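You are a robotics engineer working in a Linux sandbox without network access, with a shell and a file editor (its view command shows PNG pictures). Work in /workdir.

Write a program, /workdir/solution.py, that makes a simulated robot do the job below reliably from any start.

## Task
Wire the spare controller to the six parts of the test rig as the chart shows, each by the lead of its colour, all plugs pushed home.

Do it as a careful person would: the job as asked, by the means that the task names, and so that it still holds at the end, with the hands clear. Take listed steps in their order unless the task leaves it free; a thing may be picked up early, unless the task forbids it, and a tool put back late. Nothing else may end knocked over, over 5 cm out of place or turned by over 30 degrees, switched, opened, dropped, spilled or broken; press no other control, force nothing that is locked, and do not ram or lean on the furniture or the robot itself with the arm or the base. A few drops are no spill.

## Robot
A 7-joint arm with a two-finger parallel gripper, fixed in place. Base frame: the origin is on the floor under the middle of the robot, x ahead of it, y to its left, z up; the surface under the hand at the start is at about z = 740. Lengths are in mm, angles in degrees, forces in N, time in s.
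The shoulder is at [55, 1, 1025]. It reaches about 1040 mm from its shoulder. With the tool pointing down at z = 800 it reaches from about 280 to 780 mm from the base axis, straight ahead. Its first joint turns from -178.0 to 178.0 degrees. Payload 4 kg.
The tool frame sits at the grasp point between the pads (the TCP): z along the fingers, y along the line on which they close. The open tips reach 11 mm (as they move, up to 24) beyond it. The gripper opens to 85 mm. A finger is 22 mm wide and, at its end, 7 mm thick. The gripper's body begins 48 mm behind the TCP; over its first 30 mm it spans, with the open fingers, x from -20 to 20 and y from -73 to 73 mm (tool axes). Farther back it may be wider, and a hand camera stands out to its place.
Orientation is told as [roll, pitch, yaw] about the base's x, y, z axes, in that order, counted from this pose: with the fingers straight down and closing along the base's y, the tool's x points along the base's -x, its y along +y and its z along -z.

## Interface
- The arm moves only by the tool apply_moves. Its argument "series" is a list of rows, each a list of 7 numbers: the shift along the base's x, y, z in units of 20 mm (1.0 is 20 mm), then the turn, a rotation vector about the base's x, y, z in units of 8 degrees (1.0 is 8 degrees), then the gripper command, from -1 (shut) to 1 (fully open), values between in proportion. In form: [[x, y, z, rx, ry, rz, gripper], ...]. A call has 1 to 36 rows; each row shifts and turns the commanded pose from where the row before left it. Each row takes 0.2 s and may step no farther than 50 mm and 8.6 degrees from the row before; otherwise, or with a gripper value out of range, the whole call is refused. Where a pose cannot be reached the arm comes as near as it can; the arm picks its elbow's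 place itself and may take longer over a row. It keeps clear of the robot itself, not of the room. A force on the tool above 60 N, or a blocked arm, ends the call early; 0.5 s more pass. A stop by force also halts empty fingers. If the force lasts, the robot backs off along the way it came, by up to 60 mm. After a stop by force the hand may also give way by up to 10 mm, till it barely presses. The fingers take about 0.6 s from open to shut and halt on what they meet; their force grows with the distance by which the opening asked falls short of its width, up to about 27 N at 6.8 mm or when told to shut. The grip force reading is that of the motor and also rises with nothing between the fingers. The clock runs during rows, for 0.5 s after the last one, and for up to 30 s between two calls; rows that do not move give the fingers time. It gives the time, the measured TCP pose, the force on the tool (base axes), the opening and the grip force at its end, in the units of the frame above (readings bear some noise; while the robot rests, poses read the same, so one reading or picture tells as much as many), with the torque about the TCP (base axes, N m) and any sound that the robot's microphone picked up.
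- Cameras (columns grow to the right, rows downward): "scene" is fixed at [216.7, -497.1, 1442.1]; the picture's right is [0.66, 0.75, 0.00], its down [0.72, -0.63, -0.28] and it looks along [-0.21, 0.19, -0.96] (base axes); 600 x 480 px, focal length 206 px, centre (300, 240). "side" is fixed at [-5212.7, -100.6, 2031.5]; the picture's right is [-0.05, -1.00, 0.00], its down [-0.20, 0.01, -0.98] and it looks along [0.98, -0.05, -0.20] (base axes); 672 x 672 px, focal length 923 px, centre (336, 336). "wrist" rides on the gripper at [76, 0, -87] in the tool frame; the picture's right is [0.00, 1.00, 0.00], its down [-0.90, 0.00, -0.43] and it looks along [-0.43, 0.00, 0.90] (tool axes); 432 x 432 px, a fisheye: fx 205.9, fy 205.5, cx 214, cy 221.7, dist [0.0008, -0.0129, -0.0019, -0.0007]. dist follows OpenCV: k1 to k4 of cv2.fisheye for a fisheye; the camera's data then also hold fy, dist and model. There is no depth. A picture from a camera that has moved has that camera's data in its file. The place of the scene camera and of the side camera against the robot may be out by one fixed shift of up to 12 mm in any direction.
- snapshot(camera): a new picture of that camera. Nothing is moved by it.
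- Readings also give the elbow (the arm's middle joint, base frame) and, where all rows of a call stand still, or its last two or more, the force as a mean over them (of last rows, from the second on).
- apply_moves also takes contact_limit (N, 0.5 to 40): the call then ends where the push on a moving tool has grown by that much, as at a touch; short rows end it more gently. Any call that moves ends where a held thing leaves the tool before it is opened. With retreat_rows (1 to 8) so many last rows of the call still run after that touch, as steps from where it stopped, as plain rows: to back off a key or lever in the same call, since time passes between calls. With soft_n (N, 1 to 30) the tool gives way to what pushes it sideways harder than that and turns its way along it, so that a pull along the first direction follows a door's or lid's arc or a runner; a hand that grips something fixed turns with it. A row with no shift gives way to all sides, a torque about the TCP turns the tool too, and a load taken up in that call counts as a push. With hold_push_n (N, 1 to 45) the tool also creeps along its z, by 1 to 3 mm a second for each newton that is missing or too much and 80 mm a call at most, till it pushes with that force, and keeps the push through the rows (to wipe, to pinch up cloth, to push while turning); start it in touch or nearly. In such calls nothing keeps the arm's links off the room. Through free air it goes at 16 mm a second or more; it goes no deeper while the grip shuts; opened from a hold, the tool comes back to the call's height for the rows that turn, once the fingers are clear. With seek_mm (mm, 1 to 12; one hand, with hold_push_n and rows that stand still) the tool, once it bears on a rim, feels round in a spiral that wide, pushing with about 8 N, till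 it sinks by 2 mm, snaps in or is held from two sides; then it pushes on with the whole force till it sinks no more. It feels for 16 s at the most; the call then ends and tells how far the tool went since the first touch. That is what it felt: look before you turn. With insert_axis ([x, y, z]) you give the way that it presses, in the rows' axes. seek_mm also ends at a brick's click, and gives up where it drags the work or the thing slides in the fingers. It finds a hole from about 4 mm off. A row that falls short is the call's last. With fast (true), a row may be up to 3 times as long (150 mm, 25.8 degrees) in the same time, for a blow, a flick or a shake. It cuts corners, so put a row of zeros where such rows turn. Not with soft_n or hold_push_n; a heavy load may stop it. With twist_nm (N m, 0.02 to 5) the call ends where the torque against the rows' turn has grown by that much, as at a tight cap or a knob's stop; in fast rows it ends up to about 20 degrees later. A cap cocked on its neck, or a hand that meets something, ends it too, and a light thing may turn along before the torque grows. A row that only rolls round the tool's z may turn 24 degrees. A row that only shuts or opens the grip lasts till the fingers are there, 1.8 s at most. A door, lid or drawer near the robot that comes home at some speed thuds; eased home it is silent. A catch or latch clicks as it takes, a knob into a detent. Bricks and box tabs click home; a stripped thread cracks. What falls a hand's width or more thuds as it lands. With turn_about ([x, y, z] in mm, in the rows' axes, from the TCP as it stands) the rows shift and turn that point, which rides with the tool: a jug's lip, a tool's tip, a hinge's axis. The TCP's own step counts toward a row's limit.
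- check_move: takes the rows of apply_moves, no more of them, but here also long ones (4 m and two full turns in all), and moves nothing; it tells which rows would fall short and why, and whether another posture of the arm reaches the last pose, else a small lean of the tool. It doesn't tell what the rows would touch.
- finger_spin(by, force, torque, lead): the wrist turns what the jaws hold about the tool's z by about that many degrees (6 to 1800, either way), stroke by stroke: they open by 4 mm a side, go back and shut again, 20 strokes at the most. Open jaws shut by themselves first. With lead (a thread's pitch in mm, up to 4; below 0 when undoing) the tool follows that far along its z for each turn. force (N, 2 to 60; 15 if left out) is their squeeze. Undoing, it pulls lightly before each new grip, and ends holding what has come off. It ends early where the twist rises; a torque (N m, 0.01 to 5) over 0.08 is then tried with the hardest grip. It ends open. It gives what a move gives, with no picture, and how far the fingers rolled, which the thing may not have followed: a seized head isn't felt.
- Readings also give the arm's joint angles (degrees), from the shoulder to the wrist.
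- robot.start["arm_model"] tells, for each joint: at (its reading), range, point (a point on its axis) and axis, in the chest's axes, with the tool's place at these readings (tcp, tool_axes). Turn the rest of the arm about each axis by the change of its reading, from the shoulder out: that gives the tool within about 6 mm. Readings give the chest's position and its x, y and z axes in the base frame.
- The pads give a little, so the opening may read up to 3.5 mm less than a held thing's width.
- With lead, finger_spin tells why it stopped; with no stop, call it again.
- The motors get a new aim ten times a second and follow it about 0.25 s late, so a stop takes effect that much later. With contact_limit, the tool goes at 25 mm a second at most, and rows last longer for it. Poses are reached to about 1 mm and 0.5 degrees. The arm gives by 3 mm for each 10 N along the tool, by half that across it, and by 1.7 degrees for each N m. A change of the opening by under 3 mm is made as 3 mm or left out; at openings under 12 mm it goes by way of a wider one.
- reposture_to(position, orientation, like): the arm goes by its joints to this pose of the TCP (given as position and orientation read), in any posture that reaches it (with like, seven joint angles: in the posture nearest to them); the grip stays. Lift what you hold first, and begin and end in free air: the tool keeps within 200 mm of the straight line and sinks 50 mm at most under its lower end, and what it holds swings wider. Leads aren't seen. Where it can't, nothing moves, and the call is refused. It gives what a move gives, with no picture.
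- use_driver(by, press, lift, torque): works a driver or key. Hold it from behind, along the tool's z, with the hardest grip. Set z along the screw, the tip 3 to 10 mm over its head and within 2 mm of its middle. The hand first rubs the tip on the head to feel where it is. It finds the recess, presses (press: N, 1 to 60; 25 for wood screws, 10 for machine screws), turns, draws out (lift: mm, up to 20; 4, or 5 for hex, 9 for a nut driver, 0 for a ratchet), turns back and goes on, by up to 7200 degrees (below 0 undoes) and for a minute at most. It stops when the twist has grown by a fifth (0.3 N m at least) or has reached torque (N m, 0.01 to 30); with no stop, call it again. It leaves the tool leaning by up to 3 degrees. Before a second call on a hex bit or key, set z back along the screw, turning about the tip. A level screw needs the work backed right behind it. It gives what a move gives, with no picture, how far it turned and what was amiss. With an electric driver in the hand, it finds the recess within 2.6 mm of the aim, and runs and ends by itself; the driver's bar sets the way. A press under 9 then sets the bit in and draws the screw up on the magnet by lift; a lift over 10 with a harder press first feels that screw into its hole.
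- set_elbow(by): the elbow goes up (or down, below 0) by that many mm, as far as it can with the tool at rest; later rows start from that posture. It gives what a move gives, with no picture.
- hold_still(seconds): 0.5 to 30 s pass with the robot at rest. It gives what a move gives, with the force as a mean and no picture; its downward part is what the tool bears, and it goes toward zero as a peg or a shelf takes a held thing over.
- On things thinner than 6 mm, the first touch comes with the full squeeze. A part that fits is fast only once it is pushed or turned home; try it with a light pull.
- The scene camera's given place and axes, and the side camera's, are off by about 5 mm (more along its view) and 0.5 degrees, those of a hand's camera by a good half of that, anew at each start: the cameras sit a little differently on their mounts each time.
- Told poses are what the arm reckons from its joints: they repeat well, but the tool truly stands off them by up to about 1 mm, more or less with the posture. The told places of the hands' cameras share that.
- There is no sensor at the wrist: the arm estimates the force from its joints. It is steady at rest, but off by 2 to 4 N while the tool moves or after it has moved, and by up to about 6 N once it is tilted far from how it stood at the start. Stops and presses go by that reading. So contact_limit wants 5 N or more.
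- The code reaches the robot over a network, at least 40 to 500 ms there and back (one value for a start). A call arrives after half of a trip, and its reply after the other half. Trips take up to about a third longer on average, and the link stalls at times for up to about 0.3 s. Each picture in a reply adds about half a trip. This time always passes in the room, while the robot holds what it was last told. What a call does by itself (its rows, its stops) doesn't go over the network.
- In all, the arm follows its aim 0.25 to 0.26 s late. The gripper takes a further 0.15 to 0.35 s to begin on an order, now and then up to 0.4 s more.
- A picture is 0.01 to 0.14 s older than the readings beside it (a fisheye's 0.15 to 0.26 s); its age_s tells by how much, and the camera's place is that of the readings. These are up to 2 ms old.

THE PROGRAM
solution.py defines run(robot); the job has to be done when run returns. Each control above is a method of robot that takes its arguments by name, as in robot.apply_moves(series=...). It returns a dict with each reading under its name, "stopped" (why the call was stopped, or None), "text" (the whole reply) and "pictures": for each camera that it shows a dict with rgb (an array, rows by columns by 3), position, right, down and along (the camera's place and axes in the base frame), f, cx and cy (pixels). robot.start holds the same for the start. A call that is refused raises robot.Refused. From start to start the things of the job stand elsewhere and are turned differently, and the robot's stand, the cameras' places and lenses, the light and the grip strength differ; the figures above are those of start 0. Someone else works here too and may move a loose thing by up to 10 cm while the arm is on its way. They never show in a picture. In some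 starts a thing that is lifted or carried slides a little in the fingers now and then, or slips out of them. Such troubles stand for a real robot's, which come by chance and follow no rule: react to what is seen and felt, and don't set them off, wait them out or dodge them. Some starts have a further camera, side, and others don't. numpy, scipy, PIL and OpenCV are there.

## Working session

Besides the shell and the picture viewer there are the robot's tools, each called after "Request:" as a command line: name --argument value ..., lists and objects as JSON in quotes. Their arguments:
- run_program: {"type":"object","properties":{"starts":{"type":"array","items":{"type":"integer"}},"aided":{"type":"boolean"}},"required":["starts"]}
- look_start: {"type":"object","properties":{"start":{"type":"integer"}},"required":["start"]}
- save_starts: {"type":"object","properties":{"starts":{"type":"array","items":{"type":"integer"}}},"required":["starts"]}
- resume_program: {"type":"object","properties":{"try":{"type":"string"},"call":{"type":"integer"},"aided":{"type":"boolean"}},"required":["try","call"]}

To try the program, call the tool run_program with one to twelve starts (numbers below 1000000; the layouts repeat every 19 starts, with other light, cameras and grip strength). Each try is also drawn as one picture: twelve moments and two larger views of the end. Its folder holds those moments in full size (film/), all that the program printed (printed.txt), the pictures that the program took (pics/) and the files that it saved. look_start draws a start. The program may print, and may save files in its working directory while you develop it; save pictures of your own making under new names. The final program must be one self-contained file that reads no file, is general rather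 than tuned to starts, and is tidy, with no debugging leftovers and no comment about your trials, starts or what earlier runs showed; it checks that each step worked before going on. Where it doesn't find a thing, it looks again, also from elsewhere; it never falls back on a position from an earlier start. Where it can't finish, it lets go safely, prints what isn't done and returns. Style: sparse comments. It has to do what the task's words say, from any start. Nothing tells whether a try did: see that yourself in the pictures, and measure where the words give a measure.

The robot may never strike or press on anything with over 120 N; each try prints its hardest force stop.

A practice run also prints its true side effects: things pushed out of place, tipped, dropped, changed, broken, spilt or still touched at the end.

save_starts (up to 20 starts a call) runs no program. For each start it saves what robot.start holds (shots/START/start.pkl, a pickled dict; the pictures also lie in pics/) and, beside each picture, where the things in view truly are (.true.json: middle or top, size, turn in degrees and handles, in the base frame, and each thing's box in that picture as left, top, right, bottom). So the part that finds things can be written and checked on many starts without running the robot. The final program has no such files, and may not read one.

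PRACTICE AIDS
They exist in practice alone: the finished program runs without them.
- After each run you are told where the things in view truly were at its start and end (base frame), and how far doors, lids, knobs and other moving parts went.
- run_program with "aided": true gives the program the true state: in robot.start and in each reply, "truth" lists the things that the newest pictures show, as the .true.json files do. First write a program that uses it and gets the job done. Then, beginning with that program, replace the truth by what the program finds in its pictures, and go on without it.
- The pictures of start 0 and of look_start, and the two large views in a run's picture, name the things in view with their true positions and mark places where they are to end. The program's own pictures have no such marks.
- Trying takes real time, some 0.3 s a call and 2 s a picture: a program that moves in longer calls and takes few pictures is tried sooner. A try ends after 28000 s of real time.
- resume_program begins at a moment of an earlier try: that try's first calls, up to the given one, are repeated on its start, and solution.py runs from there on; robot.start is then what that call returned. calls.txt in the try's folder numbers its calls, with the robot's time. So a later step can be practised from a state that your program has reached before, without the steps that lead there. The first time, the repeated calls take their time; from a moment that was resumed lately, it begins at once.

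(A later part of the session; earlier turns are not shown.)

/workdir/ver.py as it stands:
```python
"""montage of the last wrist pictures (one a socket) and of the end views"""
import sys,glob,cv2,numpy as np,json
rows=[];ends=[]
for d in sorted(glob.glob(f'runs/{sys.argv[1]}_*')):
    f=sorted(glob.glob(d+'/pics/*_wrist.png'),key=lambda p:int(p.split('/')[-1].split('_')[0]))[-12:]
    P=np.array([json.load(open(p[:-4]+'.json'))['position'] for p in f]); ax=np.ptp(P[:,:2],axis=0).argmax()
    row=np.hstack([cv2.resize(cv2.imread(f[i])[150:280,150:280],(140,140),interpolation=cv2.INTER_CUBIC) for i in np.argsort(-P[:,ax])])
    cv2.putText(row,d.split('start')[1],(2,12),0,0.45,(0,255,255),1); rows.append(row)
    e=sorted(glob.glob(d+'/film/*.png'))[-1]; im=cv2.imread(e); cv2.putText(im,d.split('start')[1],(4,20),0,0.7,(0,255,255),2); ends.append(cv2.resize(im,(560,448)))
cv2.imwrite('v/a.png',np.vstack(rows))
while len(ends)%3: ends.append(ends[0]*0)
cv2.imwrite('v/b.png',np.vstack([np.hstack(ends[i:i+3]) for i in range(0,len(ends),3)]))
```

View /workdir/v/a.png

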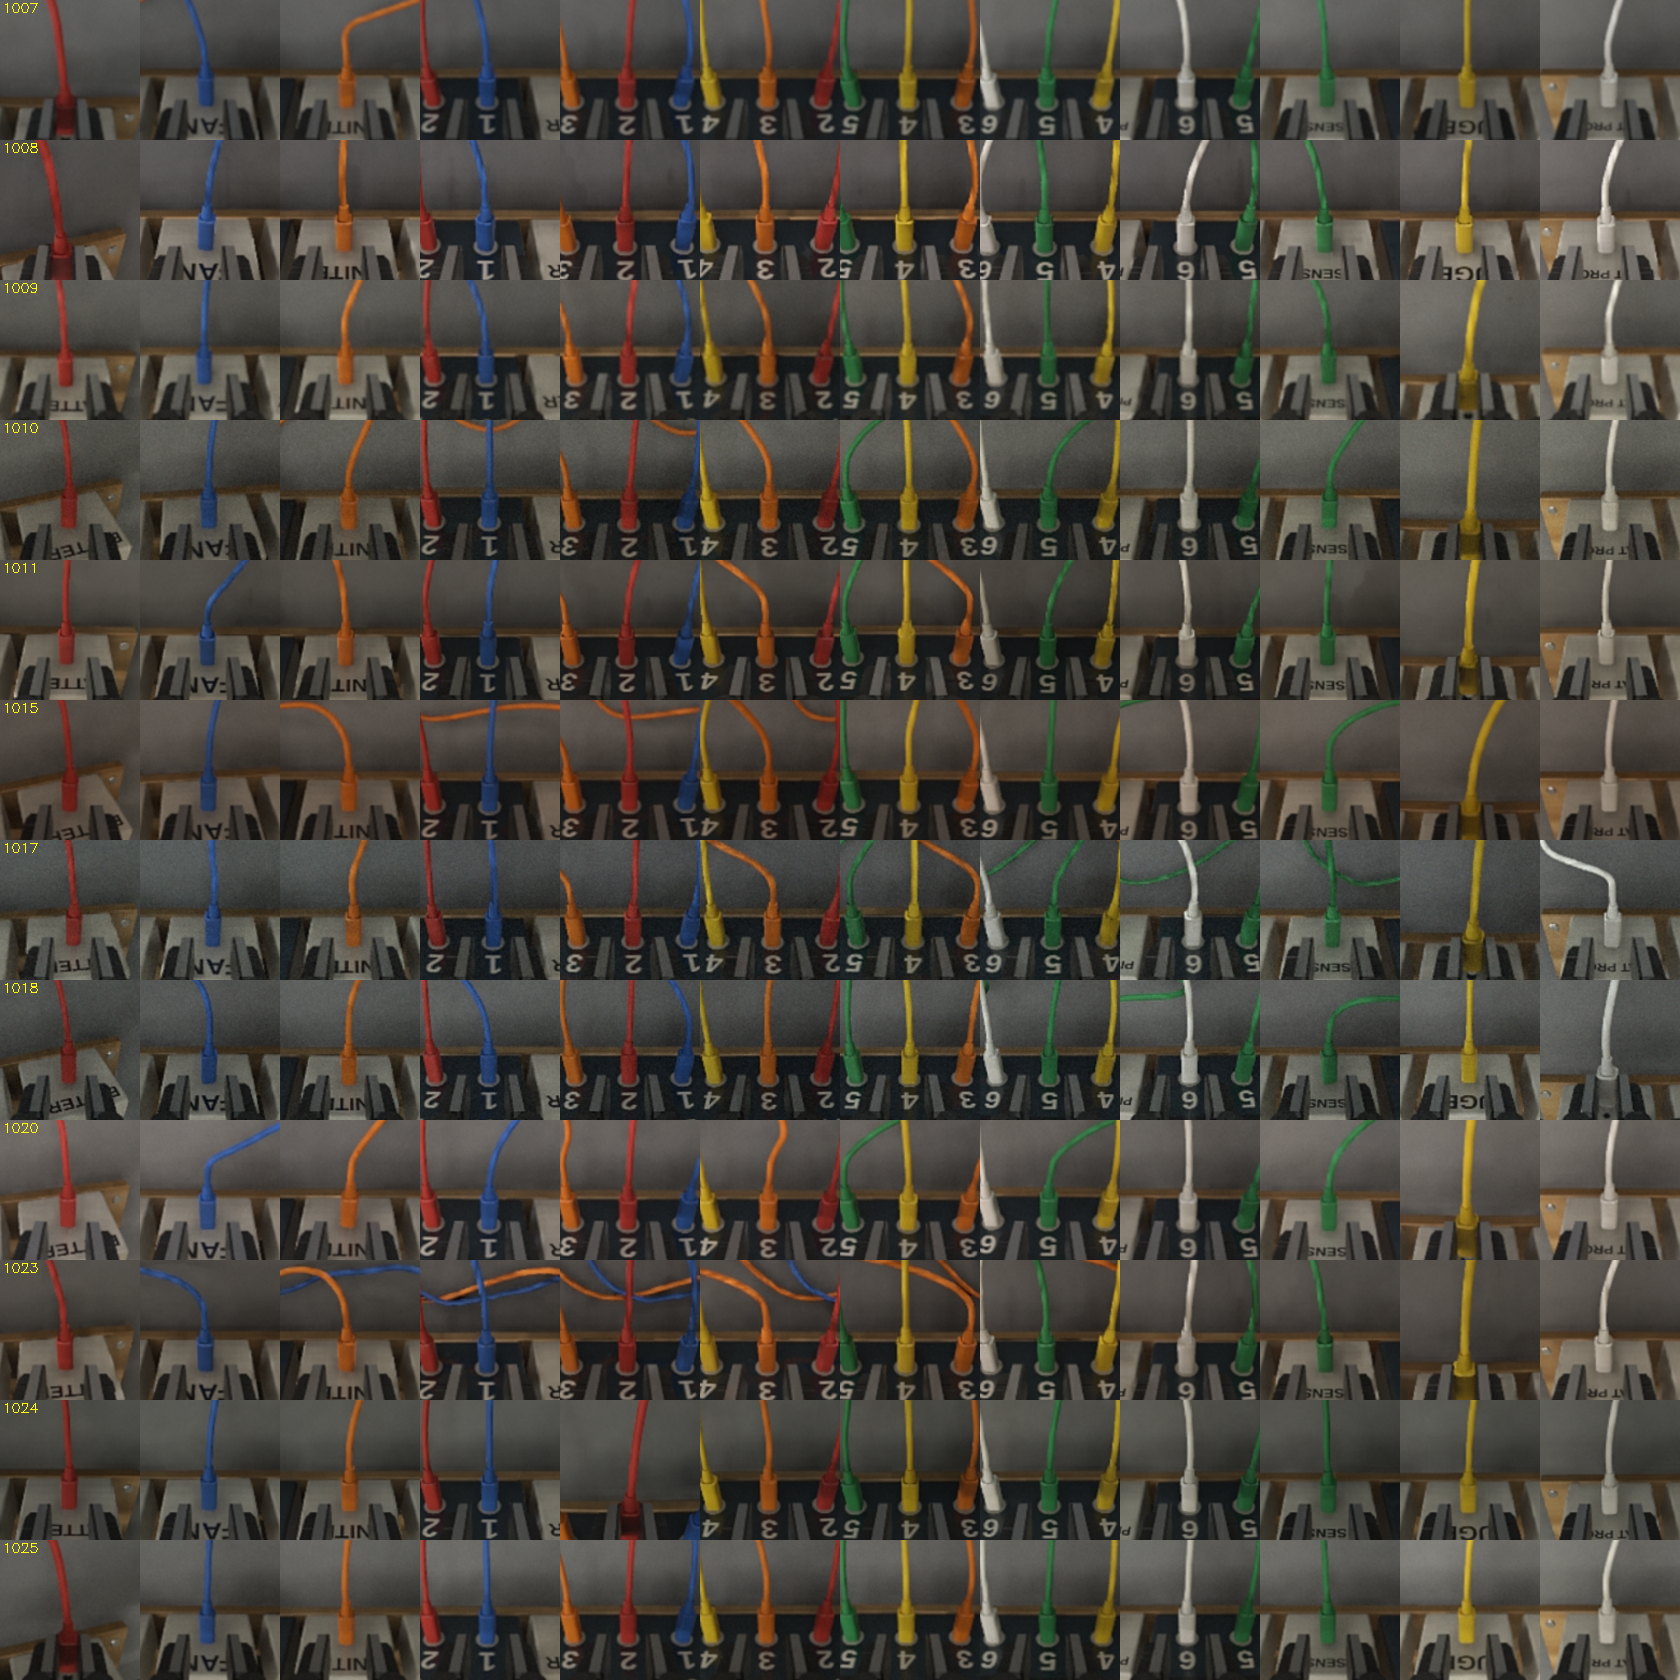

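View /workdir/v/b.png

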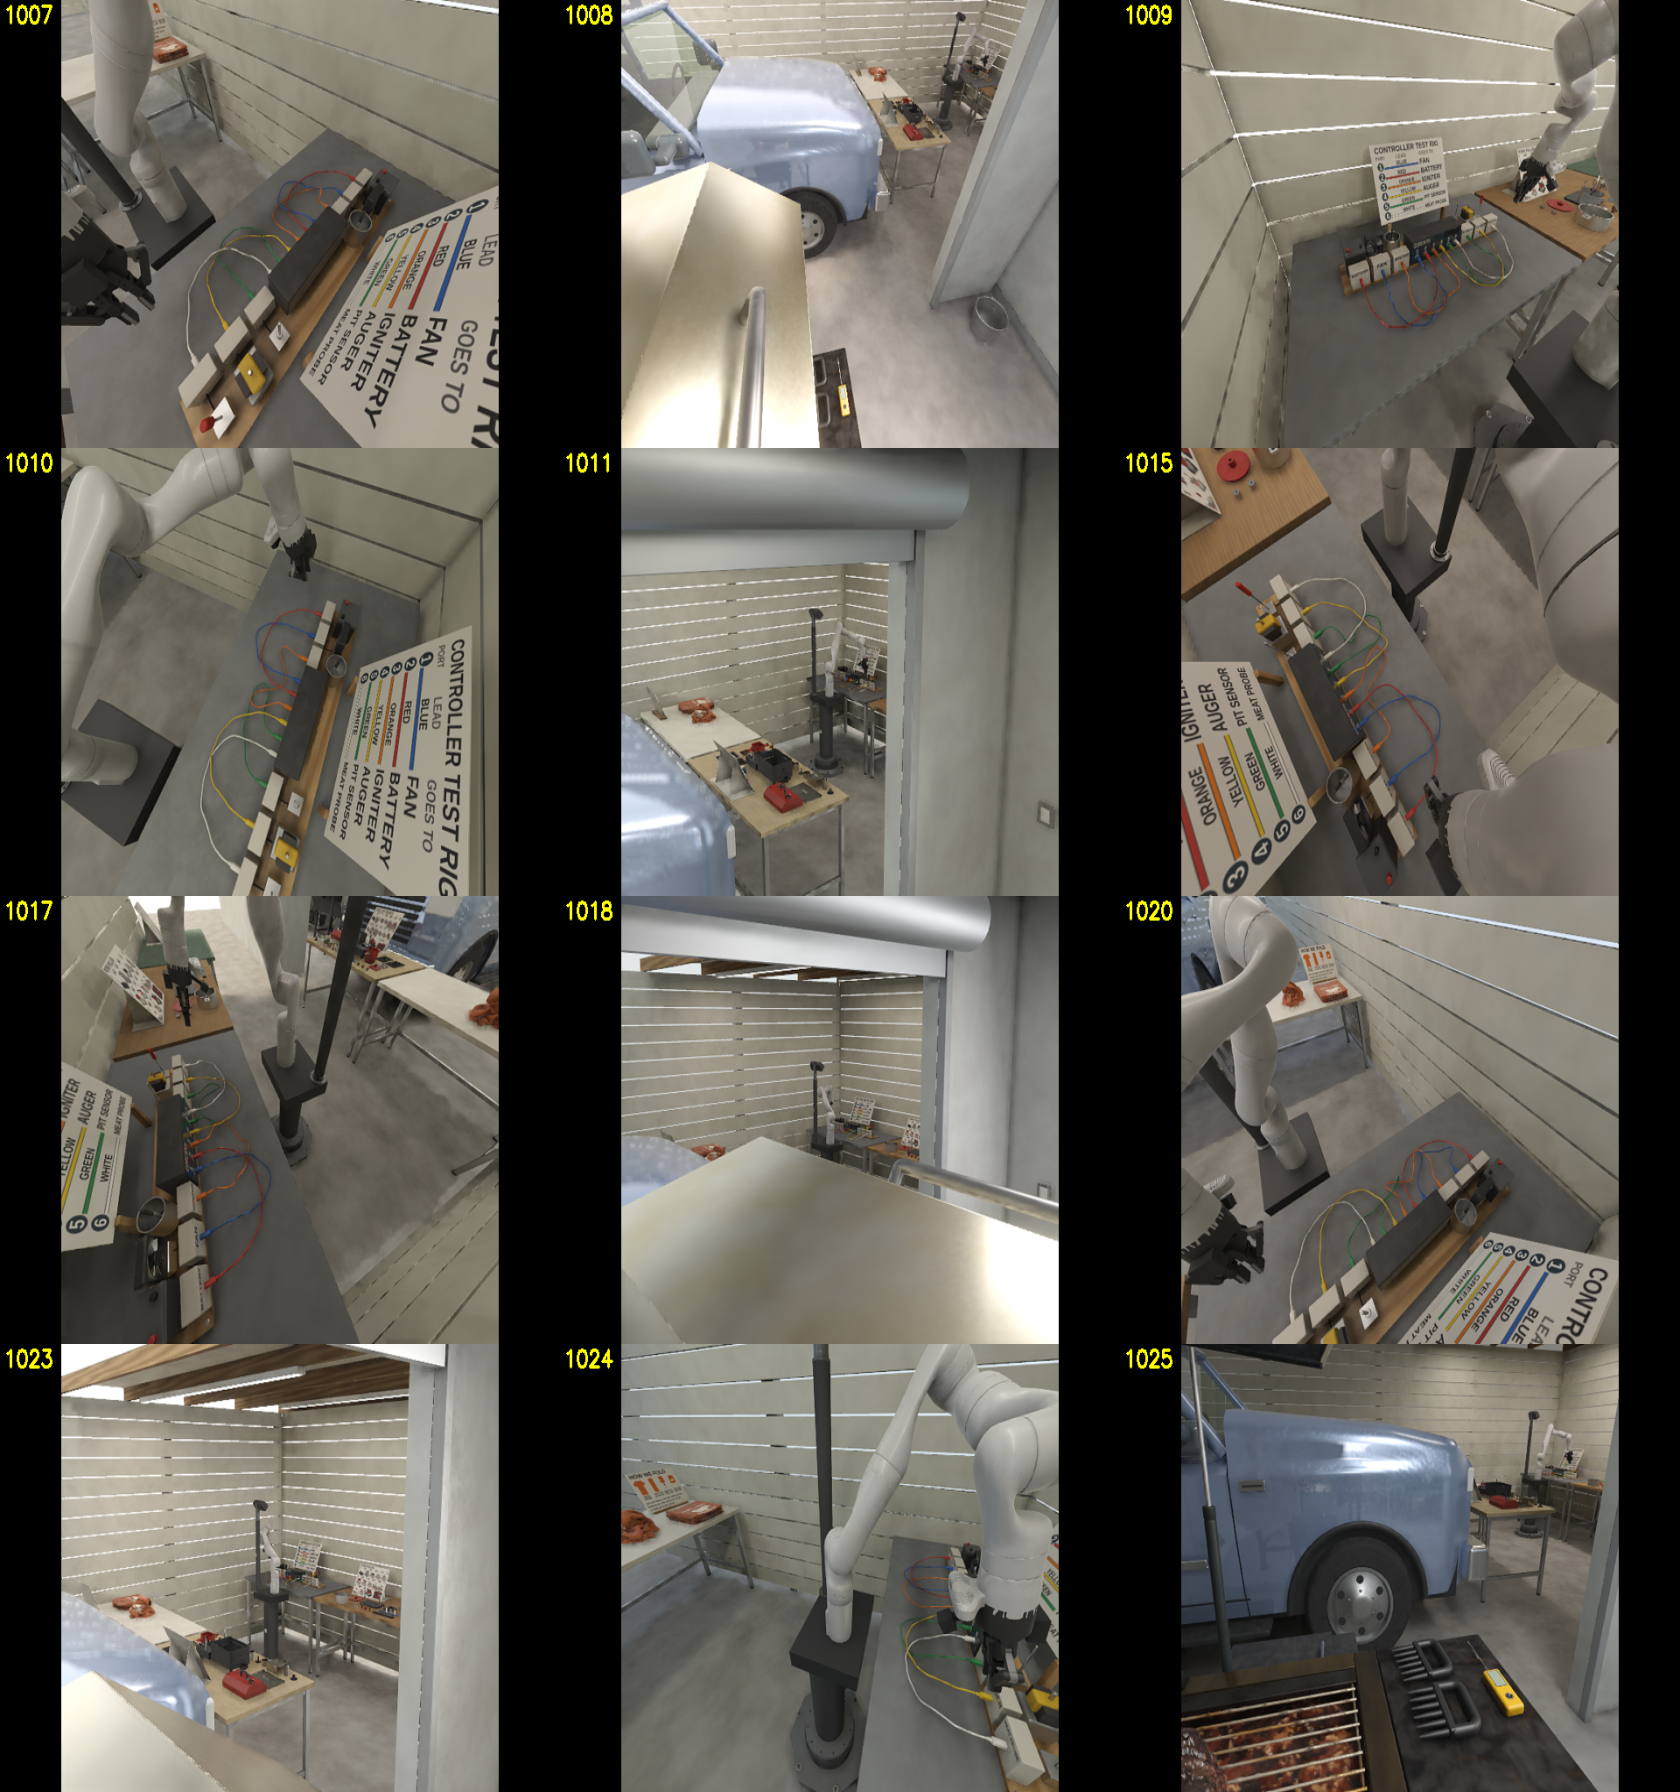

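Request:
run_program --starts '[2000,2001,2002,2004,2007,2009,2010,49991,50003,49995,50001,49994]'

```text
start 2000: the program ran to its end; ended at 1037 s after 671 calls; force stops 0; side effects: none; picture: runs/043_start2000/film.png
truly, at the start (base frame, mm): blue lead middle [440.0, 406.0, 743.0]; blue plug middle [385.0, 677.0, 746.0], turned 96.0 degrees; blue plug middle [495.0, 136.0, 746.0], turned -175.0 degrees; red lead middle [255.0, 236.0, 743.0]; red plug middle [252.0, 512.0, 746.0], turned 144.0 degrees; red plug middle [258.0, -40.0, 746.0], turned 151.0 degrees; orange lead middle [408.0, 316.0, 743.0]; orange plug middle [371.0, 590.0, 746.0], turned 110.0 degrees; orange plug middle [445.0, 43.0, 746.0], turned 93.0 degrees; yellow lead middle [332.0, 157.0, 743.0]; yellow plug middle [295.0, 430.0, 746.0], turned 25.0 degrees; yellow plug middle [383.0, -113.0, 746.0], turned -140.0 degrees; green lead middle [499.0, 289.0, 743.0]; green plug middle [494.0, 567.0, 746.0], turned 8.0 degrees; green plug middle [503.0, 11.0, 746.0], turned 171.0 degrees; white lead middle [364.0, 85.0, 743.0]
truly, at the end (base frame, mm): blue lead middle [381.0, 459.0, 758.0]; blue plug middle [515.0, 517.0, 785.0], turned 56.0 degrees; blue plug middle [516.0, 350.0, 785.0], turned -159.0 degrees; red lead middle [391.0, 461.0, 762.0]; red plug middle [516.0, 306.0, 785.0], turned 106.0 degrees; orange lead middle [383.0, 325.0, 758.0]; orange plug middle [515.0, 427.0, 785.0], turned 49.0 degrees; orange plug middle [516.0, 262.0, 784.0], turned -180.0 degrees; yellow lead middle [386.0, 94.0, 760.0]; yellow plug middle [516.0, 218.0, 785.0], turned 44.0 degrees; yellow plug middle [516.0, -37.0, 785.0], turned -144.0 degrees; green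 lead middle [450.0, 189.0, 756.0]; green plug middle [518.0, 174.0, 785.0], turned 73.0 degrees; green plug middle [518.0, 53.0, 785.0], turned 90.0 degrees; white lead middle [392.0, 18.0, 756.0]; white plug middle [518.0, 130.0, 785.0], turned -63.0 degrees
Planning anew: there is no room for the fingers.
Planning anew: there is no room for the fingers.
Planning anew: there is no room for the fingers.
Planning anew: the hand met something.
All six leads are wired as the chart shows, and every plug is home.

start 2001: the program ran to its end; ended at 1350 s after 806 calls; force stops 0; side effects: none; picture: runs/043_start2001/film.png
truly, at the start (base frame, mm): blue lead middle [376.0, 276.0, 743.0]; blue plug middle [387.0, 552.0, 746.0], turned 79.0 degrees; blue plug middle [365.0, 1.0, 746.0], turned 156.0 degrees; red lead middle [296.0, 273.0, 743.0]; red plug middle [325.0, 545.0, 746.0], turned 172.0 degrees; red plug middle [264.0, 2.0, 746.0], turned 18.0 degrees; orange lead middle [475.0, 356.0, 743.0]; orange plug middle [465.0, 631.0, 746.0], turned 53.0 degrees; orange plug middle [482.0, 81.0, 746.0], turned 103.0 degrees; yellow lead middle [326.0, 190.0, 743.0]; yellow plug middle [286.0, 457.0, 746.0], turned 28.0 degrees; yellow plug middle [295.0, -79.0, 746.0], turned 162.0 degrees; green lead middle [385.0, 168.0, 743.0]; green plug middle [402.0, 445.0, 746.0], turned 2.0 degrees; green plug middle [369.0, -110.0, 746.0], turned 171.0 degrees; white lead middle [443.0, 123.0, 743.0]
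truly, at the end (base frame, mm): blue lead middle [394.0, 438.0, 755.0]; blue plug middle [515.0, 517.0, 785.0], turned 25.0 degrees; blue plug middle [515.0, 350.0, 784.0], turned 168.0 degrees; red lead middle [389.0, 460.0, 761.0]; red plug middle [515.0, 607.0, 785.0], turned 84.0 degrees; red plug middle [516.0, 306.0, 785.0], turned -154.0 degrees; orange lead middle [381.0, 341.0, 757.0]; orange plug middle [515.0, 427.0, 785.0], turned 73.0 degrees; orange plug middle [515.0, 262.0, 784.0], turned -158.0 degrees; yellow lead middle [386.0, 107.0, 759.0]; yellow plug middle [516.0, 218.0, 785.0], turned 10.0 degrees; yellow plug middle [515.0, -37.0, 784.0], turned -135.0 degrees; green lead middle [389.0, 71.0, 757.0]; green plug middle [518.0, 174.0, 785.0], turned -62.0 degrees; green plug middle [518.0, 53.0, 784.0], turned 163.0 degrees; white lead middle [384.0, 3.0, 757.0]
Planning anew: there is no room for the fingers.
Planning anew: there is no room for the fingers.
Planning anew: there is no room for the fingers.
Planning anew: there is no room for the fingers.
Planning anew: there is no room for the fingers.
All six leads are wired as the chart shows, and every plug is home.

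start 2002: the program ran to its end; ended at 848 s after 550 calls; force stops 0; side effects: none; picture: runs/043_start2002/film.png
truly, at the start (base frame, mm): blue lead middle [502.0, 292.0, 743.0]; blue plug middle [485.0, 567.0, 746.0], turned 97.0 degrees; blue plug middle [519.0, 17.0, 746.0], turned 157.0 degrees; red lead middle [400.0, 204.0, 743.0]; red plug middle [403.0, 479.0, 746.0], turned 143.0 degrees; red plug middle [397.0, -72.0, 746.0], turned 149.0 degrees; orange lead middle [643.0, 311.0, 743.0]; orange plug middle [628.0, 35.0, 746.0], turned 75.0 degrees; yellow lead middle [440.0, 160.0, 743.0]; yellow plug middle [437.0, 436.0, 746.0], turned 23.0 degrees; yellow plug middle [443.0, -116.0, 746.0], turned 149.0 degrees; green lead middle [622.0, 191.0, 743.0]; green plug middle [625.0, 468.0, 746.0], turned 23.0 degrees; green plug middle [605.0, -86.0, 746.0], turned 161.0 degrees; white lead middle [489.0, 106.0, 743.0]; white plug middle [480.0, 384.0, 746.0], turned 8.0 degrees
truly, at the end (base frame, mm): blue lead middle [545.0, 340.0, 759.0]; blue plug middle [666.0, 467.0, 785.0], turned -40.0 degrees; blue plug middle [666.0, 300.0, 785.0], turned -169.0 degrees; red lead middle [542.0, 405.0, 762.0]; red plug middle [666.0, 256.0, 785.0], turned -109.0 degrees; orange lead middle [526.0, 302.0, 758.0]; orange plug middle [666.0, 377.0, 785.0], turned -66.0 degrees; orange plug middle [666.0, 212.0, 785.0], turned -141.0 degrees; yellow lead middle [534.0, 41.0, 759.0]; yellow plug middle [666.0, 168.0, 784.0], turned -15.0 degrees; yellow plug middle [666.0, -87.0, 784.0], turned -174.0 degrees; green lead middle [617.0, 114.0, 756.0]; green plug middle [668.0, 124.0, 785.0], turned 51.0 degrees; green plug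 middle [668.0, 3.0, 785.0], turned -89.0 degrees; white lead middle [534.0, -47.0, 757.0]; white plug middle [668.0, 80.0, 785.0], turned 43.0 degrees
Planning anew: there is no room for the fingers.
All six leads are wired as the chart shows, and every plug is home.

start 2004: the program ran to its end; ended at 1145 s after 588 calls; force stops 0; side effects: none; picture: runs/043_start2004/film.png
truly, at the start (base frame, mm): blue lead middle [331.0, 436.0, 743.0]; blue plug middle [348.0, 711.0, 746.0], turned 90.0 degrees; blue plug middle [313.0, 161.0, 746.0], turned 150.0 degrees; red lead middle [269.0, 360.0, 743.0]; red plug middle [302.0, 634.0, 746.0], turned 129.0 degrees; red plug middle [237.0, 86.0, 746.0], turned 133.0 degrees; orange lead middle [484.0, 494.0, 743.0]; orange plug middle [490.0, 769.0, 746.0], turned 107.0 degrees; orange plug middle [477.0, 218.0, 746.0], turned 86.0 degrees; yellow lead middle [277.0, 275.0, 743.0]; yellow plug middle [267.0, 550.0, 746.0], turned -92.0 degrees; yellow plug middle [273.0, -1.0, 746.0], turned 121.0 degrees; green lead middle [393.0, 332.0, 743.0]; green plug middle [409.0, 610.0, 746.0], turned 1.0 degrees; green plug middle [378.0, 55.0, 746.0], turned 172.0 degrees; white lead middle [420.0, 187.0, 743.0]
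truly, at the end (base frame, mm): blue lead middle [381.0, 536.0, 757.0]; blue plug middle [515.0, 618.0, 785.0], turned 87.0 degrees; blue plug middle [515.0, 451.0, 785.0], turned 135.0 degrees; red lead middle [391.0, 556.0, 760.0]; red plug middle [515.0, 707.0, 785.0], turned 88.0 degrees; red plug middle [515.0, 407.0, 785.0], turned -139.0 degrees; orange lead middle [426.0, 374.0, 759.0]; orange plug middle [515.0, 527.0, 785.0], turned -93.0 degrees; orange plug middle [515.0, 362.0, 785.0], turned 134.0 degrees; yellow lead middle [384.0, 192.0, 760.0]; yellow plug middle [515.0, 318.0, 785.0], turned -5.0 degrees; yellow plug middle [516.0, 63.0, 785.0], turned -104.0 degrees; green lead middle [455.0, 143.0, 757.0]; green plug middle [518.0, 274.0, 785.0], turned -25.0 degrees; green plug middle [518.0, 153.0, 785.0], turned 114.0 degrees; white lead middle [396.0, 134.0, 757.0]
Planning anew: the fingers shut to 0.0 mm.
All six leads are wired as the chart shows, and every plug is home.

start 2007: the program ran to its end; ended at 1077 s after 671 calls; force stops 0; side effects: none; picture: runs/043_start2007/film.png
truly, at the start (base frame, mm): blue lead middle [272.0, -476.0, 743.0]; blue plug middle [543.0, -516.0, 746.0], turned -21.0 degrees; blue plug middle [-2.0, -465.0, 746.0], turned -18.0 degrees; red lead middle [394.0, -265.0, 743.0]; red plug middle [670.0, -278.0, 746.0], turned 51.0 degrees; red plug middle [119.0, -252.0, 746.0], turned 57.0 degrees; orange lead middle [361.0, -481.0, 743.0]; orange plug middle [630.0, -471.0, 746.0], turned -101.0 degrees; orange plug middle [89.0, -503.0, 746.0], turned -92.0 degrees; yellow lead middle [217.0, -291.0, 743.0]; yellow plug middle [493.0, -299.0, 746.0], turned -69.0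 degrees; yellow plug middle [-58.0, -283.0, 746.0], turned 57.0 degrees; green lead middle [303.0, -390.0, 743.0]; green plug middle [580.0, -391.0, 746.0], turned -86.0 degrees; green plug middle [24.0, -388.0, 746.0], turned 84.0 degrees; white lead middle [369.0, -338.0, 743.0]
truly, at the end (base frame, mm): blue lead middle [535.0, -387.0, 758.0]; blue plug middle [617.0, -516.0, 785.0], turned -47.0 degrees; blue plug middle [450.0, -516.0, 785.0], turned 24.0 degrees; red lead middle [550.0, -389.0, 761.0]; red plug middle [707.0, -516.0, 785.0], turned -2.0 degrees; red plug middle [406.0, -516.0, 784.0], turned 115.0 degrees; orange lead middle [490.0, -391.0, 760.0]; orange plug middle [527.0, -516.0, 785.0], turned -18.0 degrees; orange plug middle [362.0, -516.0, 785.0], turned 130.0 degrees; yellow lead middle [183.0, -384.0, 760.0]; yellow plug middle [318.0, -516.0, 784.0], turned -71.0 degrees; yellow plug middle [63.0, -516.0, 784.0], turned 91.0 degrees; green lead middle [176.0, -388.0, 757.0]; green plug middle [274.0, -518.0, 785.0], turned -25.0 degrees; green plug middle [153.0, -518.0, 785.0], turned 126.0 degrees; white lead middle [101.0, -384.0, 760.0]
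Planning anew: there is no room for the fingers.
Planning anew: the fingers shut to 0.4 mm.
Planning anew: the plug would not go in.
Planning anew: there is no room for the fingers.
Planning anew: there is no room for the fingers.
All six leads are wired as the chart shows, and every plug is home.

start 2009: the program ran to its end; ended at 1196 s after 711 calls; force stops 0; side effects: none; picture: runs/043_start2009/film.png
truly, at the start (base frame, mm): blue lead middle [339.0, 388.0, 743.0]; blue plug middle [303.0, 661.0, 746.0], turned 178.0 degrees; blue plug middle [370.0, 115.0, 746.0], turned -135.0 degrees; red lead middle [235.0, 409.0, 743.0]; red plug middle [235.0, 685.0, 746.0], turned 143.0 degrees; red plug middle [234.0, 133.0, 746.0], turned 150.0 degrees; orange lead middle [493.0, 424.0, 743.0]; orange plug middle [497.0, 700.0, 746.0], turned 58.0 degrees; orange plug middle [489.0, 149.0, 746.0], turned 102.0 degrees; yellow lead middle [349.0, 132.0, 743.0]; yellow plug middle [388.0, 405.0, 746.0], turned 175.0 degrees; yellow plug middle [310.0, -141.0, 746.0], turned 77.0 degrees; green lead middle [446.0, 301.0, 743.0]; green plug middle [476.0, 577.0, 746.0], turned -17.0 degrees; green plug middle [417.0, 25.0, 746.0], turned -175.0 degrees; white lead middle [400.0, 218.0, 743.0]
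truly, at the end (base frame, mm): blue lead middle [379.0, 498.0, 757.0]; blue plug middle [515.0, 567.0, 785.0], turned 66.0 degrees; blue plug middle [515.0, 400.0, 785.0], turned 140.0 degrees; red lead middle [391.0, 507.0, 760.0]; red plug middle [515.0, 657.0, 785.0], turned 90.0 degrees; red plug middle [515.0, 356.0, 784.0], turned -157.0 degrees; orange lead middle [431.0, 351.0, 764.0]; orange plug middle [515.0, 477.0, 785.0], turned -90.0 degrees; orange plug middle [516.0, 312.0, 785.0], turned -116.0 degrees; yellow lead middle [385.0, 136.0, 761.0]; yellow plug middle [516.0, 268.0, 785.0], turned 8.0 degrees; yellow plug middle [516.0, 13.0, 784.0], turned -125.0 degrees; green lead middle [434.0, 231.0, 760.0]; green plug middle [518.0, 224.0, 785.0], turned 66.0 degrees; green plug middle [518.0, 103.0, 785.0], turned -171.0 degrees; white lead middle [412.0, 10.0, 758.0]
Planning anew: there is no room for the fingers.
Planning anew: the fingers shut to 0.0 mm.
Planning anew: there is no room for the fingers.
Planning anew: there is no room for the fingers.
Planning anew: the fingers shut to 0.0 mm.
All six leads are wired as the chart shows, and every plug is home.

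start 2010: the program ran to its end; ended at 1107 s after 621 calls; force stops 0; side effects: none; picture: runs/043_start2010/film.png
truly, at the start (base frame, mm): blue lead middle [498.0, 317.0, 743.0]; blue plug middle [441.0, 583.0, 746.0], turned -179.0 degrees; blue plug middle [553.0, 52.0, 746.0], turned 7.0 degrees; red lead middle [426.0, 228.0, 743.0]; red plug middle [442.0, 503.0, 746.0], turned 3.0 degrees; red plug middle [409.0, -48.0, 746.0], turned 135.0 degrees; orange lead middle [585.0, 154.0, 743.0]; orange plug middle [591.0, 430.0, 746.0], turned 105.0 degrees; orange plug middle [579.0, -121.0, 746.0], turned 84.0 degrees; yellow lead middle [383.0, -12.0, 743.0]; yellow plug middle [378.0, 264.0, 746.0], turned 23.0 degrees; yellow plug middle [389.0, -288.0, 746.0], turned 149.0 degrees; green lead middle [497.0, 174.0, 743.0]; green plug middle [496.0, 449.0, 746.0], turned -9.0 degrees; green plug middle [493.0, -103.0, 746.0], turned -171.0 degrees; white lead middle [465.0, 18.0, 743.0]
truly, at the end (base frame, mm): blue lead middle [478.0, 349.0, 759.0]; blue plug middle [616.0, 417.0, 785.0], turned 58.0 degrees; blue plug middle [616.0, 250.0, 785.0], turned 101.0 degrees; red lead middle [494.0, 349.0, 758.0]; red plug middle [616.0, 507.0, 785.0], turned -59.0 degrees; red plug middle [616.0, 206.0, 785.0], turned 162.0 degrees; orange lead middle [505.0, 185.0, 764.0]; orange plug middle [616.0, 327.0, 785.0], turned 99.0 degrees; orange plug middle [616.0, 162.0, 784.0], turned -135.0 degrees; yellow lead middle [483.0, -18.0, 764.0]; yellow plug middle [616.0, 118.0, 785.0], turned 29.0 degrees; yellow plug middle [616.0, -137.0, 785.0], turned 125.0 degrees; green lead middle [487.0, -11.0, 759.0]; green plug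 middle [618.0, 74.0, 785.0], turned -12.0 degrees; green plug middle [618.0, -47.0, 785.0], turned -94.0 degrees; white lead middle [502.0, -135.0, 757.0]
Planning anew: there is no room for the fingers.
Planning anew: there is no room for the fingers.
All six leads are wired as the chart shows, and every plug is home.

start 49991: the program ran to its end; ended at 1134 s after 676 calls; force stops 0; side effects: none; picture: runs/043_start49991/film.png
truly, at the start (base frame, mm): blue lead middle [456.0, 332.0, 743.0]; blue plug middle [413.0, 603.0, 746.0], turned -166.0 degrees; blue plug middle [466.0, 58.0, 749.0], turned 8.0 degrees; red lead middle [406.0, 277.0, 743.0]; red plug middle [455.0, 548.0, 746.0], turned -101.0 degrees; red plug middle [361.0, 5.0, 746.0], turned 172.0 degrees; orange lead middle [521.0, 204.0, 743.0]; orange plug middle [536.0, 480.0, 746.0], turned 93.0 degrees; orange plug middle [504.0, -71.0, 746.0], turned 24.0 degrees; yellow lead middle [327.0, 46.0, 743.0]; yellow plug middle [342.0, 321.0, 746.0], turned 19.0 degrees; yellow plug middle [311.0, -229.0, 746.0], turned 145.0 degrees; green lead middle [468.0, 96.0, 743.0]; green plug middle [441.0, 371.0, 746.0], turned 13.0 degrees; green plug middle [499.0, -179.0, 746.0], turned -164.0 degrees; white lead middle [496.0, 20.0, 744.0]
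truly, at the end (base frame, mm): blue lead middle [454.0, 428.0, 758.0]; blue plug middle [565.0, 467.0, 785.0], turned 74.0 degrees; blue plug middle [565.0, 300.0, 784.0], turned -145.0 degrees; red lead middle [442.0, 410.0, 760.0]; red plug middle [566.0, 256.0, 785.0], turned -170.0 degrees; orange lead middle [437.0, 323.0, 756.0]; orange plug middle [566.0, 377.0, 785.0], turned 34.0 degrees; orange plug middle [565.0, 212.0, 784.0], turned -148.0 degrees; yellow lead middle [434.0, 42.0, 762.0]; yellow plug middle [566.0, 168.0, 785.0], turned 17.0 degrees; yellow plug middle [566.0, -87.0, 785.0], turned -84.0 degrees; green lead middle [431.0, 39.0, 759.0]; green plug middle [568.0, 124.0, 785.0], turned -20.0 degrees; green plug middle [568.0, 3.0, 785.0], turned -165.0 degrees; white lead middle [434.0, -45.0, 758.0]; white plug middle [568.0, 80.0, 785.0], turned 47.0 degrees
Planning anew: there is no room for the fingers.
Planning anew: there is no room for the fingers.
Planning anew: there is no room for the fingers.
Planning anew: there is no room for the fingers.
All six leads are wired as the chart shows, and every plug is home.

start 50003: the program ran to its end; ended at 1651 s after 1036 calls; force stops 0; side effects: none; picture: runs/043_start50003/film.png
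truly, at the start (base frame, mm): blue lead middle [339.0, 388.0, 743.0]; blue plug middle [303.0, 661.0, 746.0], turned 178.0 degrees; blue plug middle [370.0, 115.0, 746.0], turned -135.0 degrees; red lead middle [235.0, 409.0, 743.0]; red plug middle [234.0, 133.0, 746.0], turned 150.0 degrees; orange lead middle [493.0, 424.0, 743.0]; orange plug middle [497.0, 700.0, 746.0], turned 58.0 degrees; orange plug middle [489.0, 149.0, 746.0], turned 102.0 degrees; yellow lead middle [349.0, 132.0, 743.0]; yellow plug middle [388.0, 405.0, 746.0], turned 175.0 degrees; yellow plug middle [310.0, -141.0, 746.0], turned 77.0 degrees; green lead middle [446.0, 301.0, 743.0]; green plug middle [476.0, 577.0, 746.0], turned -17.0 degrees; green plug middle [417.0, 25.0, 746.0], turned -175.0 degrees; white lead middle [400.0, 218.0, 743.0]; white plug middle [500.0, 473.0, 750.0], turned 171.0 degrees
truly, at the end (base frame, mm): blue lead middle [378.0, 496.0, 758.0]; blue plug middle [515.0, 400.0, 785.0], turned 118.0 degrees; red lead middle [391.0, 507.0, 762.0]; red plug middle [515.0, 356.0, 784.0], turned -148.0 degrees; orange lead middle [378.0, 409.0, 757.0]; orange plug middle [515.0, 477.0, 785.0], turned -50.0 degrees; orange plug middle [515.0, 312.0, 784.0], turned -113.0 degrees; yellow lead middle [389.0, 143.0, 757.0]; yellow plug middle [516.0, 268.0, 785.0], turned 11.0 degrees; yellow plug middle [516.0, 13.0, 784.0], turned 155.0 degrees; green lead middle [393.0, 179.0, 757.0]; green plug middle [518.0, 224.0, 784.0], turned -20.0 degrees; green plug middle [518.0, 103.0, 785.0], turned -116.0 degrees; white lead middle [408.0, 13.0, 762.0]; white plug middle [518.0, 180.0, 785.0], turned -90.0 degrees; white plug middle [518.0, -77.0, 785.0],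 turned -167.0 degrees
Planning anew: there is no room for the fingers.
Planning anew: there is no room for the fingers.
Planning anew: there is no room for the fingers.
Planning anew: the fingers shut to 0.0 mm.
Planning anew: the fingers shut to 0.0 mm.
Planning anew: the fingers came down on something.
Planning anew: the fingers came down on something.
Planning anew: the fingers came down on something.
Planning anew: there is no room for the fingers.
Planning anew: the fingers came down on something.
Planning anew: there is no room for the fingers.
Planning anew: there is no room for the fingers.
Planning anew: the hand met something.
Planning anew: the plug would not go in.
Planning anew: there is no room for the fingers.
Planning anew: there is no room for the fingers.
All six leads are wired as the chart shows, and every plug is home.

start 49995: the program ran to its end; ended at 1441 s after 926 calls; force stops 0; side effects: none; picture: runs/043_start49995/film.png
truly, at the start (base frame, mm): blue lead middle [376.0, 276.0, 743.0]; blue plug middle [387.0, 552.0, 746.0], turned 79.0 degrees; blue plug middle [365.0, 1.0, 746.0], turned 156.0 degrees; red lead middle [296.0, 273.0, 743.0]; red plug middle [325.0, 545.0, 746.0], turned 172.0 degrees; red plug middle [264.0, 2.0, 746.0], turned 18.0 degrees; orange lead middle [475.0, 356.0, 743.0]; orange plug middle [465.0, 631.0, 746.0], turned 53.0 degrees; orange plug middle [482.0, 81.0, 746.0], turned 103.0 degrees; yellow lead middle [326.0, 190.0, 743.0]; yellow plug middle [286.0, 457.0, 746.0], turned 28.0 degrees; yellow plug middle [295.0, -79.0, 746.0], turned 162.0 degrees; green lead middle [385.0, 168.0, 743.0]; green plug middle [402.0, 445.0, 746.0], turned 2.0 degrees; green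 plug middle [369.0, -110.0, 746.0], turned 171.0 degrees; white lead middle [443.0, 123.0, 743.0]
truly, at the end (base frame, mm): blue lead middle [378.0, 428.0, 758.0]; blue plug middle [515.0, 517.0, 785.0], turned -36.0 degrees; blue plug middle [515.0, 350.0, 784.0], turned -154.0 degrees; red lead middle [391.0, 459.0, 764.0]; red plug middle [515.0, 607.0, 785.0], turned 90.0 degrees; red plug middle [516.0, 306.0, 785.0], turned 89.0 degrees; orange lead middle [382.0, 335.0, 758.0]; orange plug middle [516.0, 427.0, 785.0], turned 79.0 degrees; orange plug middle [516.0, 262.0, 785.0], turned -108.0 degrees; yellow lead middle [387.0, 98.0, 760.0]; yellow plug middle [516.0, 218.0, 785.0], turned 73.0 degrees; yellow plug middle [516.0, -37.0, 784.0], turned -97.0 degrees; green lead middle [381.0, 93.0, 757.0]; green plug middle [518.0, 174.0, 784.0], turned -71.0 degrees; green plug middle [518.0, 53.0, 785.0], turned -171.0 degrees; white lead middle [390.0, -15.0, 757.0]
Planning anew: there is no room for the fingers.
Planning anew: there is no room for the fingers.
Planning anew: there is no room for the fingers.
Planning anew: there is no room for the fingers.
Planning anew: there is no room for the fingers.
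Planning anew: there is no room for the fingers.
Planning anew: there is no room for the fingers.
Planning anew: there is no room for the fingers.
All six leads are wired as the chart shows, and every plug is home.

start 50001: the program ran to its end; ended at 904 s after 549 calls; force stops 0; side effects: none; picture: runs/043_start50001/film.png
truly, at the start (base frame, mm): blue lead middle [272.0, -476.0, 743.0]; blue plug middle [543.0, -516.0, 746.0], turned -21.0 degrees; blue plug middle [-2.0, -465.0, 746.0], turned -18.0 degrees; red lead middle [394.0, -265.0, 743.0]; red plug middle [670.0, -278.0, 746.0], turned 51.0 degrees; red plug middle [119.0, -252.0, 746.0], turned 57.0 degrees; orange lead middle [361.0, -481.0, 743.0]; orange plug middle [630.0, -471.0, 746.0], turned -101.0 degrees; orange plug middle [89.0, -503.0, 746.0], turned -92.0 degrees; yellow lead middle [217.0, -291.0, 743.0]; yellow plug middle [493.0, -299.0, 746.0], turned -69.0 degrees; yellow plug middle [-58.0, -283.0, 746.0], turned 57.0 degrees; green lead middle [303.0, -390.0, 743.0]; green plug middle [580.0, -391.0, 746.0], turned -86.0 degrees; green plug middle [24.0, -388.0, 746.0], turned 84.0 degrees; white lead middle [369.0, -338.0, 743.0]
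truly, at the end (base frame, mm): blue lead middle [533.0, -386.0, 762.0]; blue plug middle [618.0, -516.0, 784.0], turned -177.0 degrees; blue plug middle [450.0, -516.0, 785.0], turned 16.0 degrees; red lead middle [550.0, -390.0, 763.0]; red plug middle [707.0, -516.0, 785.0], turned -1.0 degrees; red plug middle [406.0, -516.0, 785.0], turned 121.0 degrees; orange lead middle [455.0, -379.0, 757.0]; orange plug middle [527.0, -516.0, 785.0], turned -11.0 degrees; orange plug middle [362.0, -516.0, 785.0], turned 140.0 degrees; yellow lead middle [191.0, -384.0, 760.0]; yellow plug middle [318.0, -516.0, 784.0], turned -136.0 degrees; yellow plug middle [63.0, -516.0, 785.0], turned 129.0 degrees; green lead middle [170.0, -391.0, 757.0]; green plug middle [274.0, -518.0, 785.0], turned -72.0 degrees; green plug middle [153.0, -518.0, 785.0], turned 99.0 degrees; white lead middle [108.0, -384.0, 759.0]
Planning anew: there is no room for the fingers.
All six leads are wired as the chart shows, and every plug is home.

start 49994: the program ran to its end; ended at 1067 s after 672 calls; force stops 0; side effects: none; picture: runs/043_start49994/film.png
truly, at the start (base frame, mm): blue lead middle [440.0, 406.0, 743.0]; blue plug middle [385.0, 677.0, 746.0], turned 96.0 degrees; blue plug middle [495.0, 136.0, 746.0], turned -175.0 degrees; red lead middle [255.0, 236.0, 743.0]; red plug middle [252.0, 512.0, 746.0], turned 144.0 degrees; red plug middle [258.0, -40.0, 746.0], turned 151.0 degrees; orange lead middle [408.0, 316.0, 743.0]; orange plug middle [371.0, 590.0, 746.0], turned 110.0 degrees; orange plug middle [445.0, 43.0, 746.0], turned 93.0 degrees; yellow lead middle [332.0, 157.0, 743.0]; yellow plug middle [295.0, 430.0, 746.0],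 turned 25.0 degrees; yellow plug middle [383.0, -113.0, 746.0], turned -140.0 degrees; green lead middle [499.0, 289.0, 743.0]; green plug middle [494.0, 567.0, 746.0], turned 8.0 degrees; green plug middle [503.0, 11.0, 746.0], turned 171.0 degrees; white lead middle [364.0, 85.0, 743.0]
truly, at the end (base frame, mm): blue lead middle [380.0, 458.0, 757.0]; blue plug middle [515.0, 517.0, 784.0], turned 29.0 degrees; blue plug middle [515.0, 350.0, 784.0], turned 152.0 degrees; red lead middle [391.0, 461.0, 762.0]; red plug middle [516.0, 306.0, 785.0], turned 117.0 degrees; orange lead middle [383.0, 327.0, 757.0]; orange plug middle [515.0, 427.0, 785.0], turned -44.0 degrees; orange plug middle [515.0, 262.0, 784.0], turned 177.0 degrees; yellow lead middle [386.0, 97.0, 759.0]; yellow plug middle [516.0, 218.0, 784.0], turned -22.0 degrees; yellow plug middle [516.0, -37.0, 784.0], turned -179.0 degrees; green lead middle [451.0, 189.0, 757.0]; green plug middle [518.0, 174.0, 785.0], turned 58.0 degrees; green plug middle [518.0, 53.0, 785.0], turned 90.0 degrees; white lead middle [393.0, 20.0, 757.0]; white plug middle [518.0, 130.0, 785.0], turned -36.0 degrees
Planning anew: there is no room for the fingers.
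Planning anew: there is no room for the fingers.
Planning anew: there is no room for the fingers.
All six leads are wired as the chart shows, and every plug is home.
```

```bash
cd /workdir; md5sum solution.py bak/final_042.py; python3 ver.py 043; for d in runs/042_* runs/043_*; do cat $d/printed.txt; done | sed 's/shut to [0-9.]* mm/shut to X mm/' | sort | uniq -c | sort -rn; for d in runs/042_* runs/043_*; do grep -H "shut to\|would not\|slipped" $d/printed.txt; done | cut -c6-110
```

```text
d565345c6a79cc7cd7f0223921efd6da  solution.py
d565345c6a79cc7cd7f0223921efd6da  bak/final_042.py
     66 Planning anew: there is no room for the fingers.
     24 All six leads are wired as the chart shows, and every plug is home.
      9 Planning anew: the fingers shut to X mm.
      5 Planning anew: the hand met something.
      4 Planning anew: the fingers came down on something.
      2 Planning anew: the plug would not go in.
      1 Planning anew: the plug is not to be seen there.
042_start1009/printed.txt:Planning anew: the fingers shut to 0.0 mm.
042_start1015/printed.txt:Planning anew: the fingers shut to 0.0 mm.
042_start1017/printed.txt:Planning anew: the fingers shut to 2.9 mm.
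043_start2004/printed.txt:Planning anew: the fingers shut to 0.0 mm.
043_start2007/printed.txt:Planning anew: the fingers shut to 0.4 mm.
043_start2007/printed.txt:Planning anew: the plug would not go in.
043_start2009/printed.txt:Planning anew: the fingers shut to 0.0 mm.
043_start2009/printed.txt:Planning anew: the fingers shut to 0.0 mm.
043_start50003/printed.txt:Planning anew: the fingers shut to 0.0 mm.
043_start50003/printed.txt:Planning anew: the fingers shut to 0.0 mm.
043_start50003/printed.txt:Planning anew: the plug would not go in.
```

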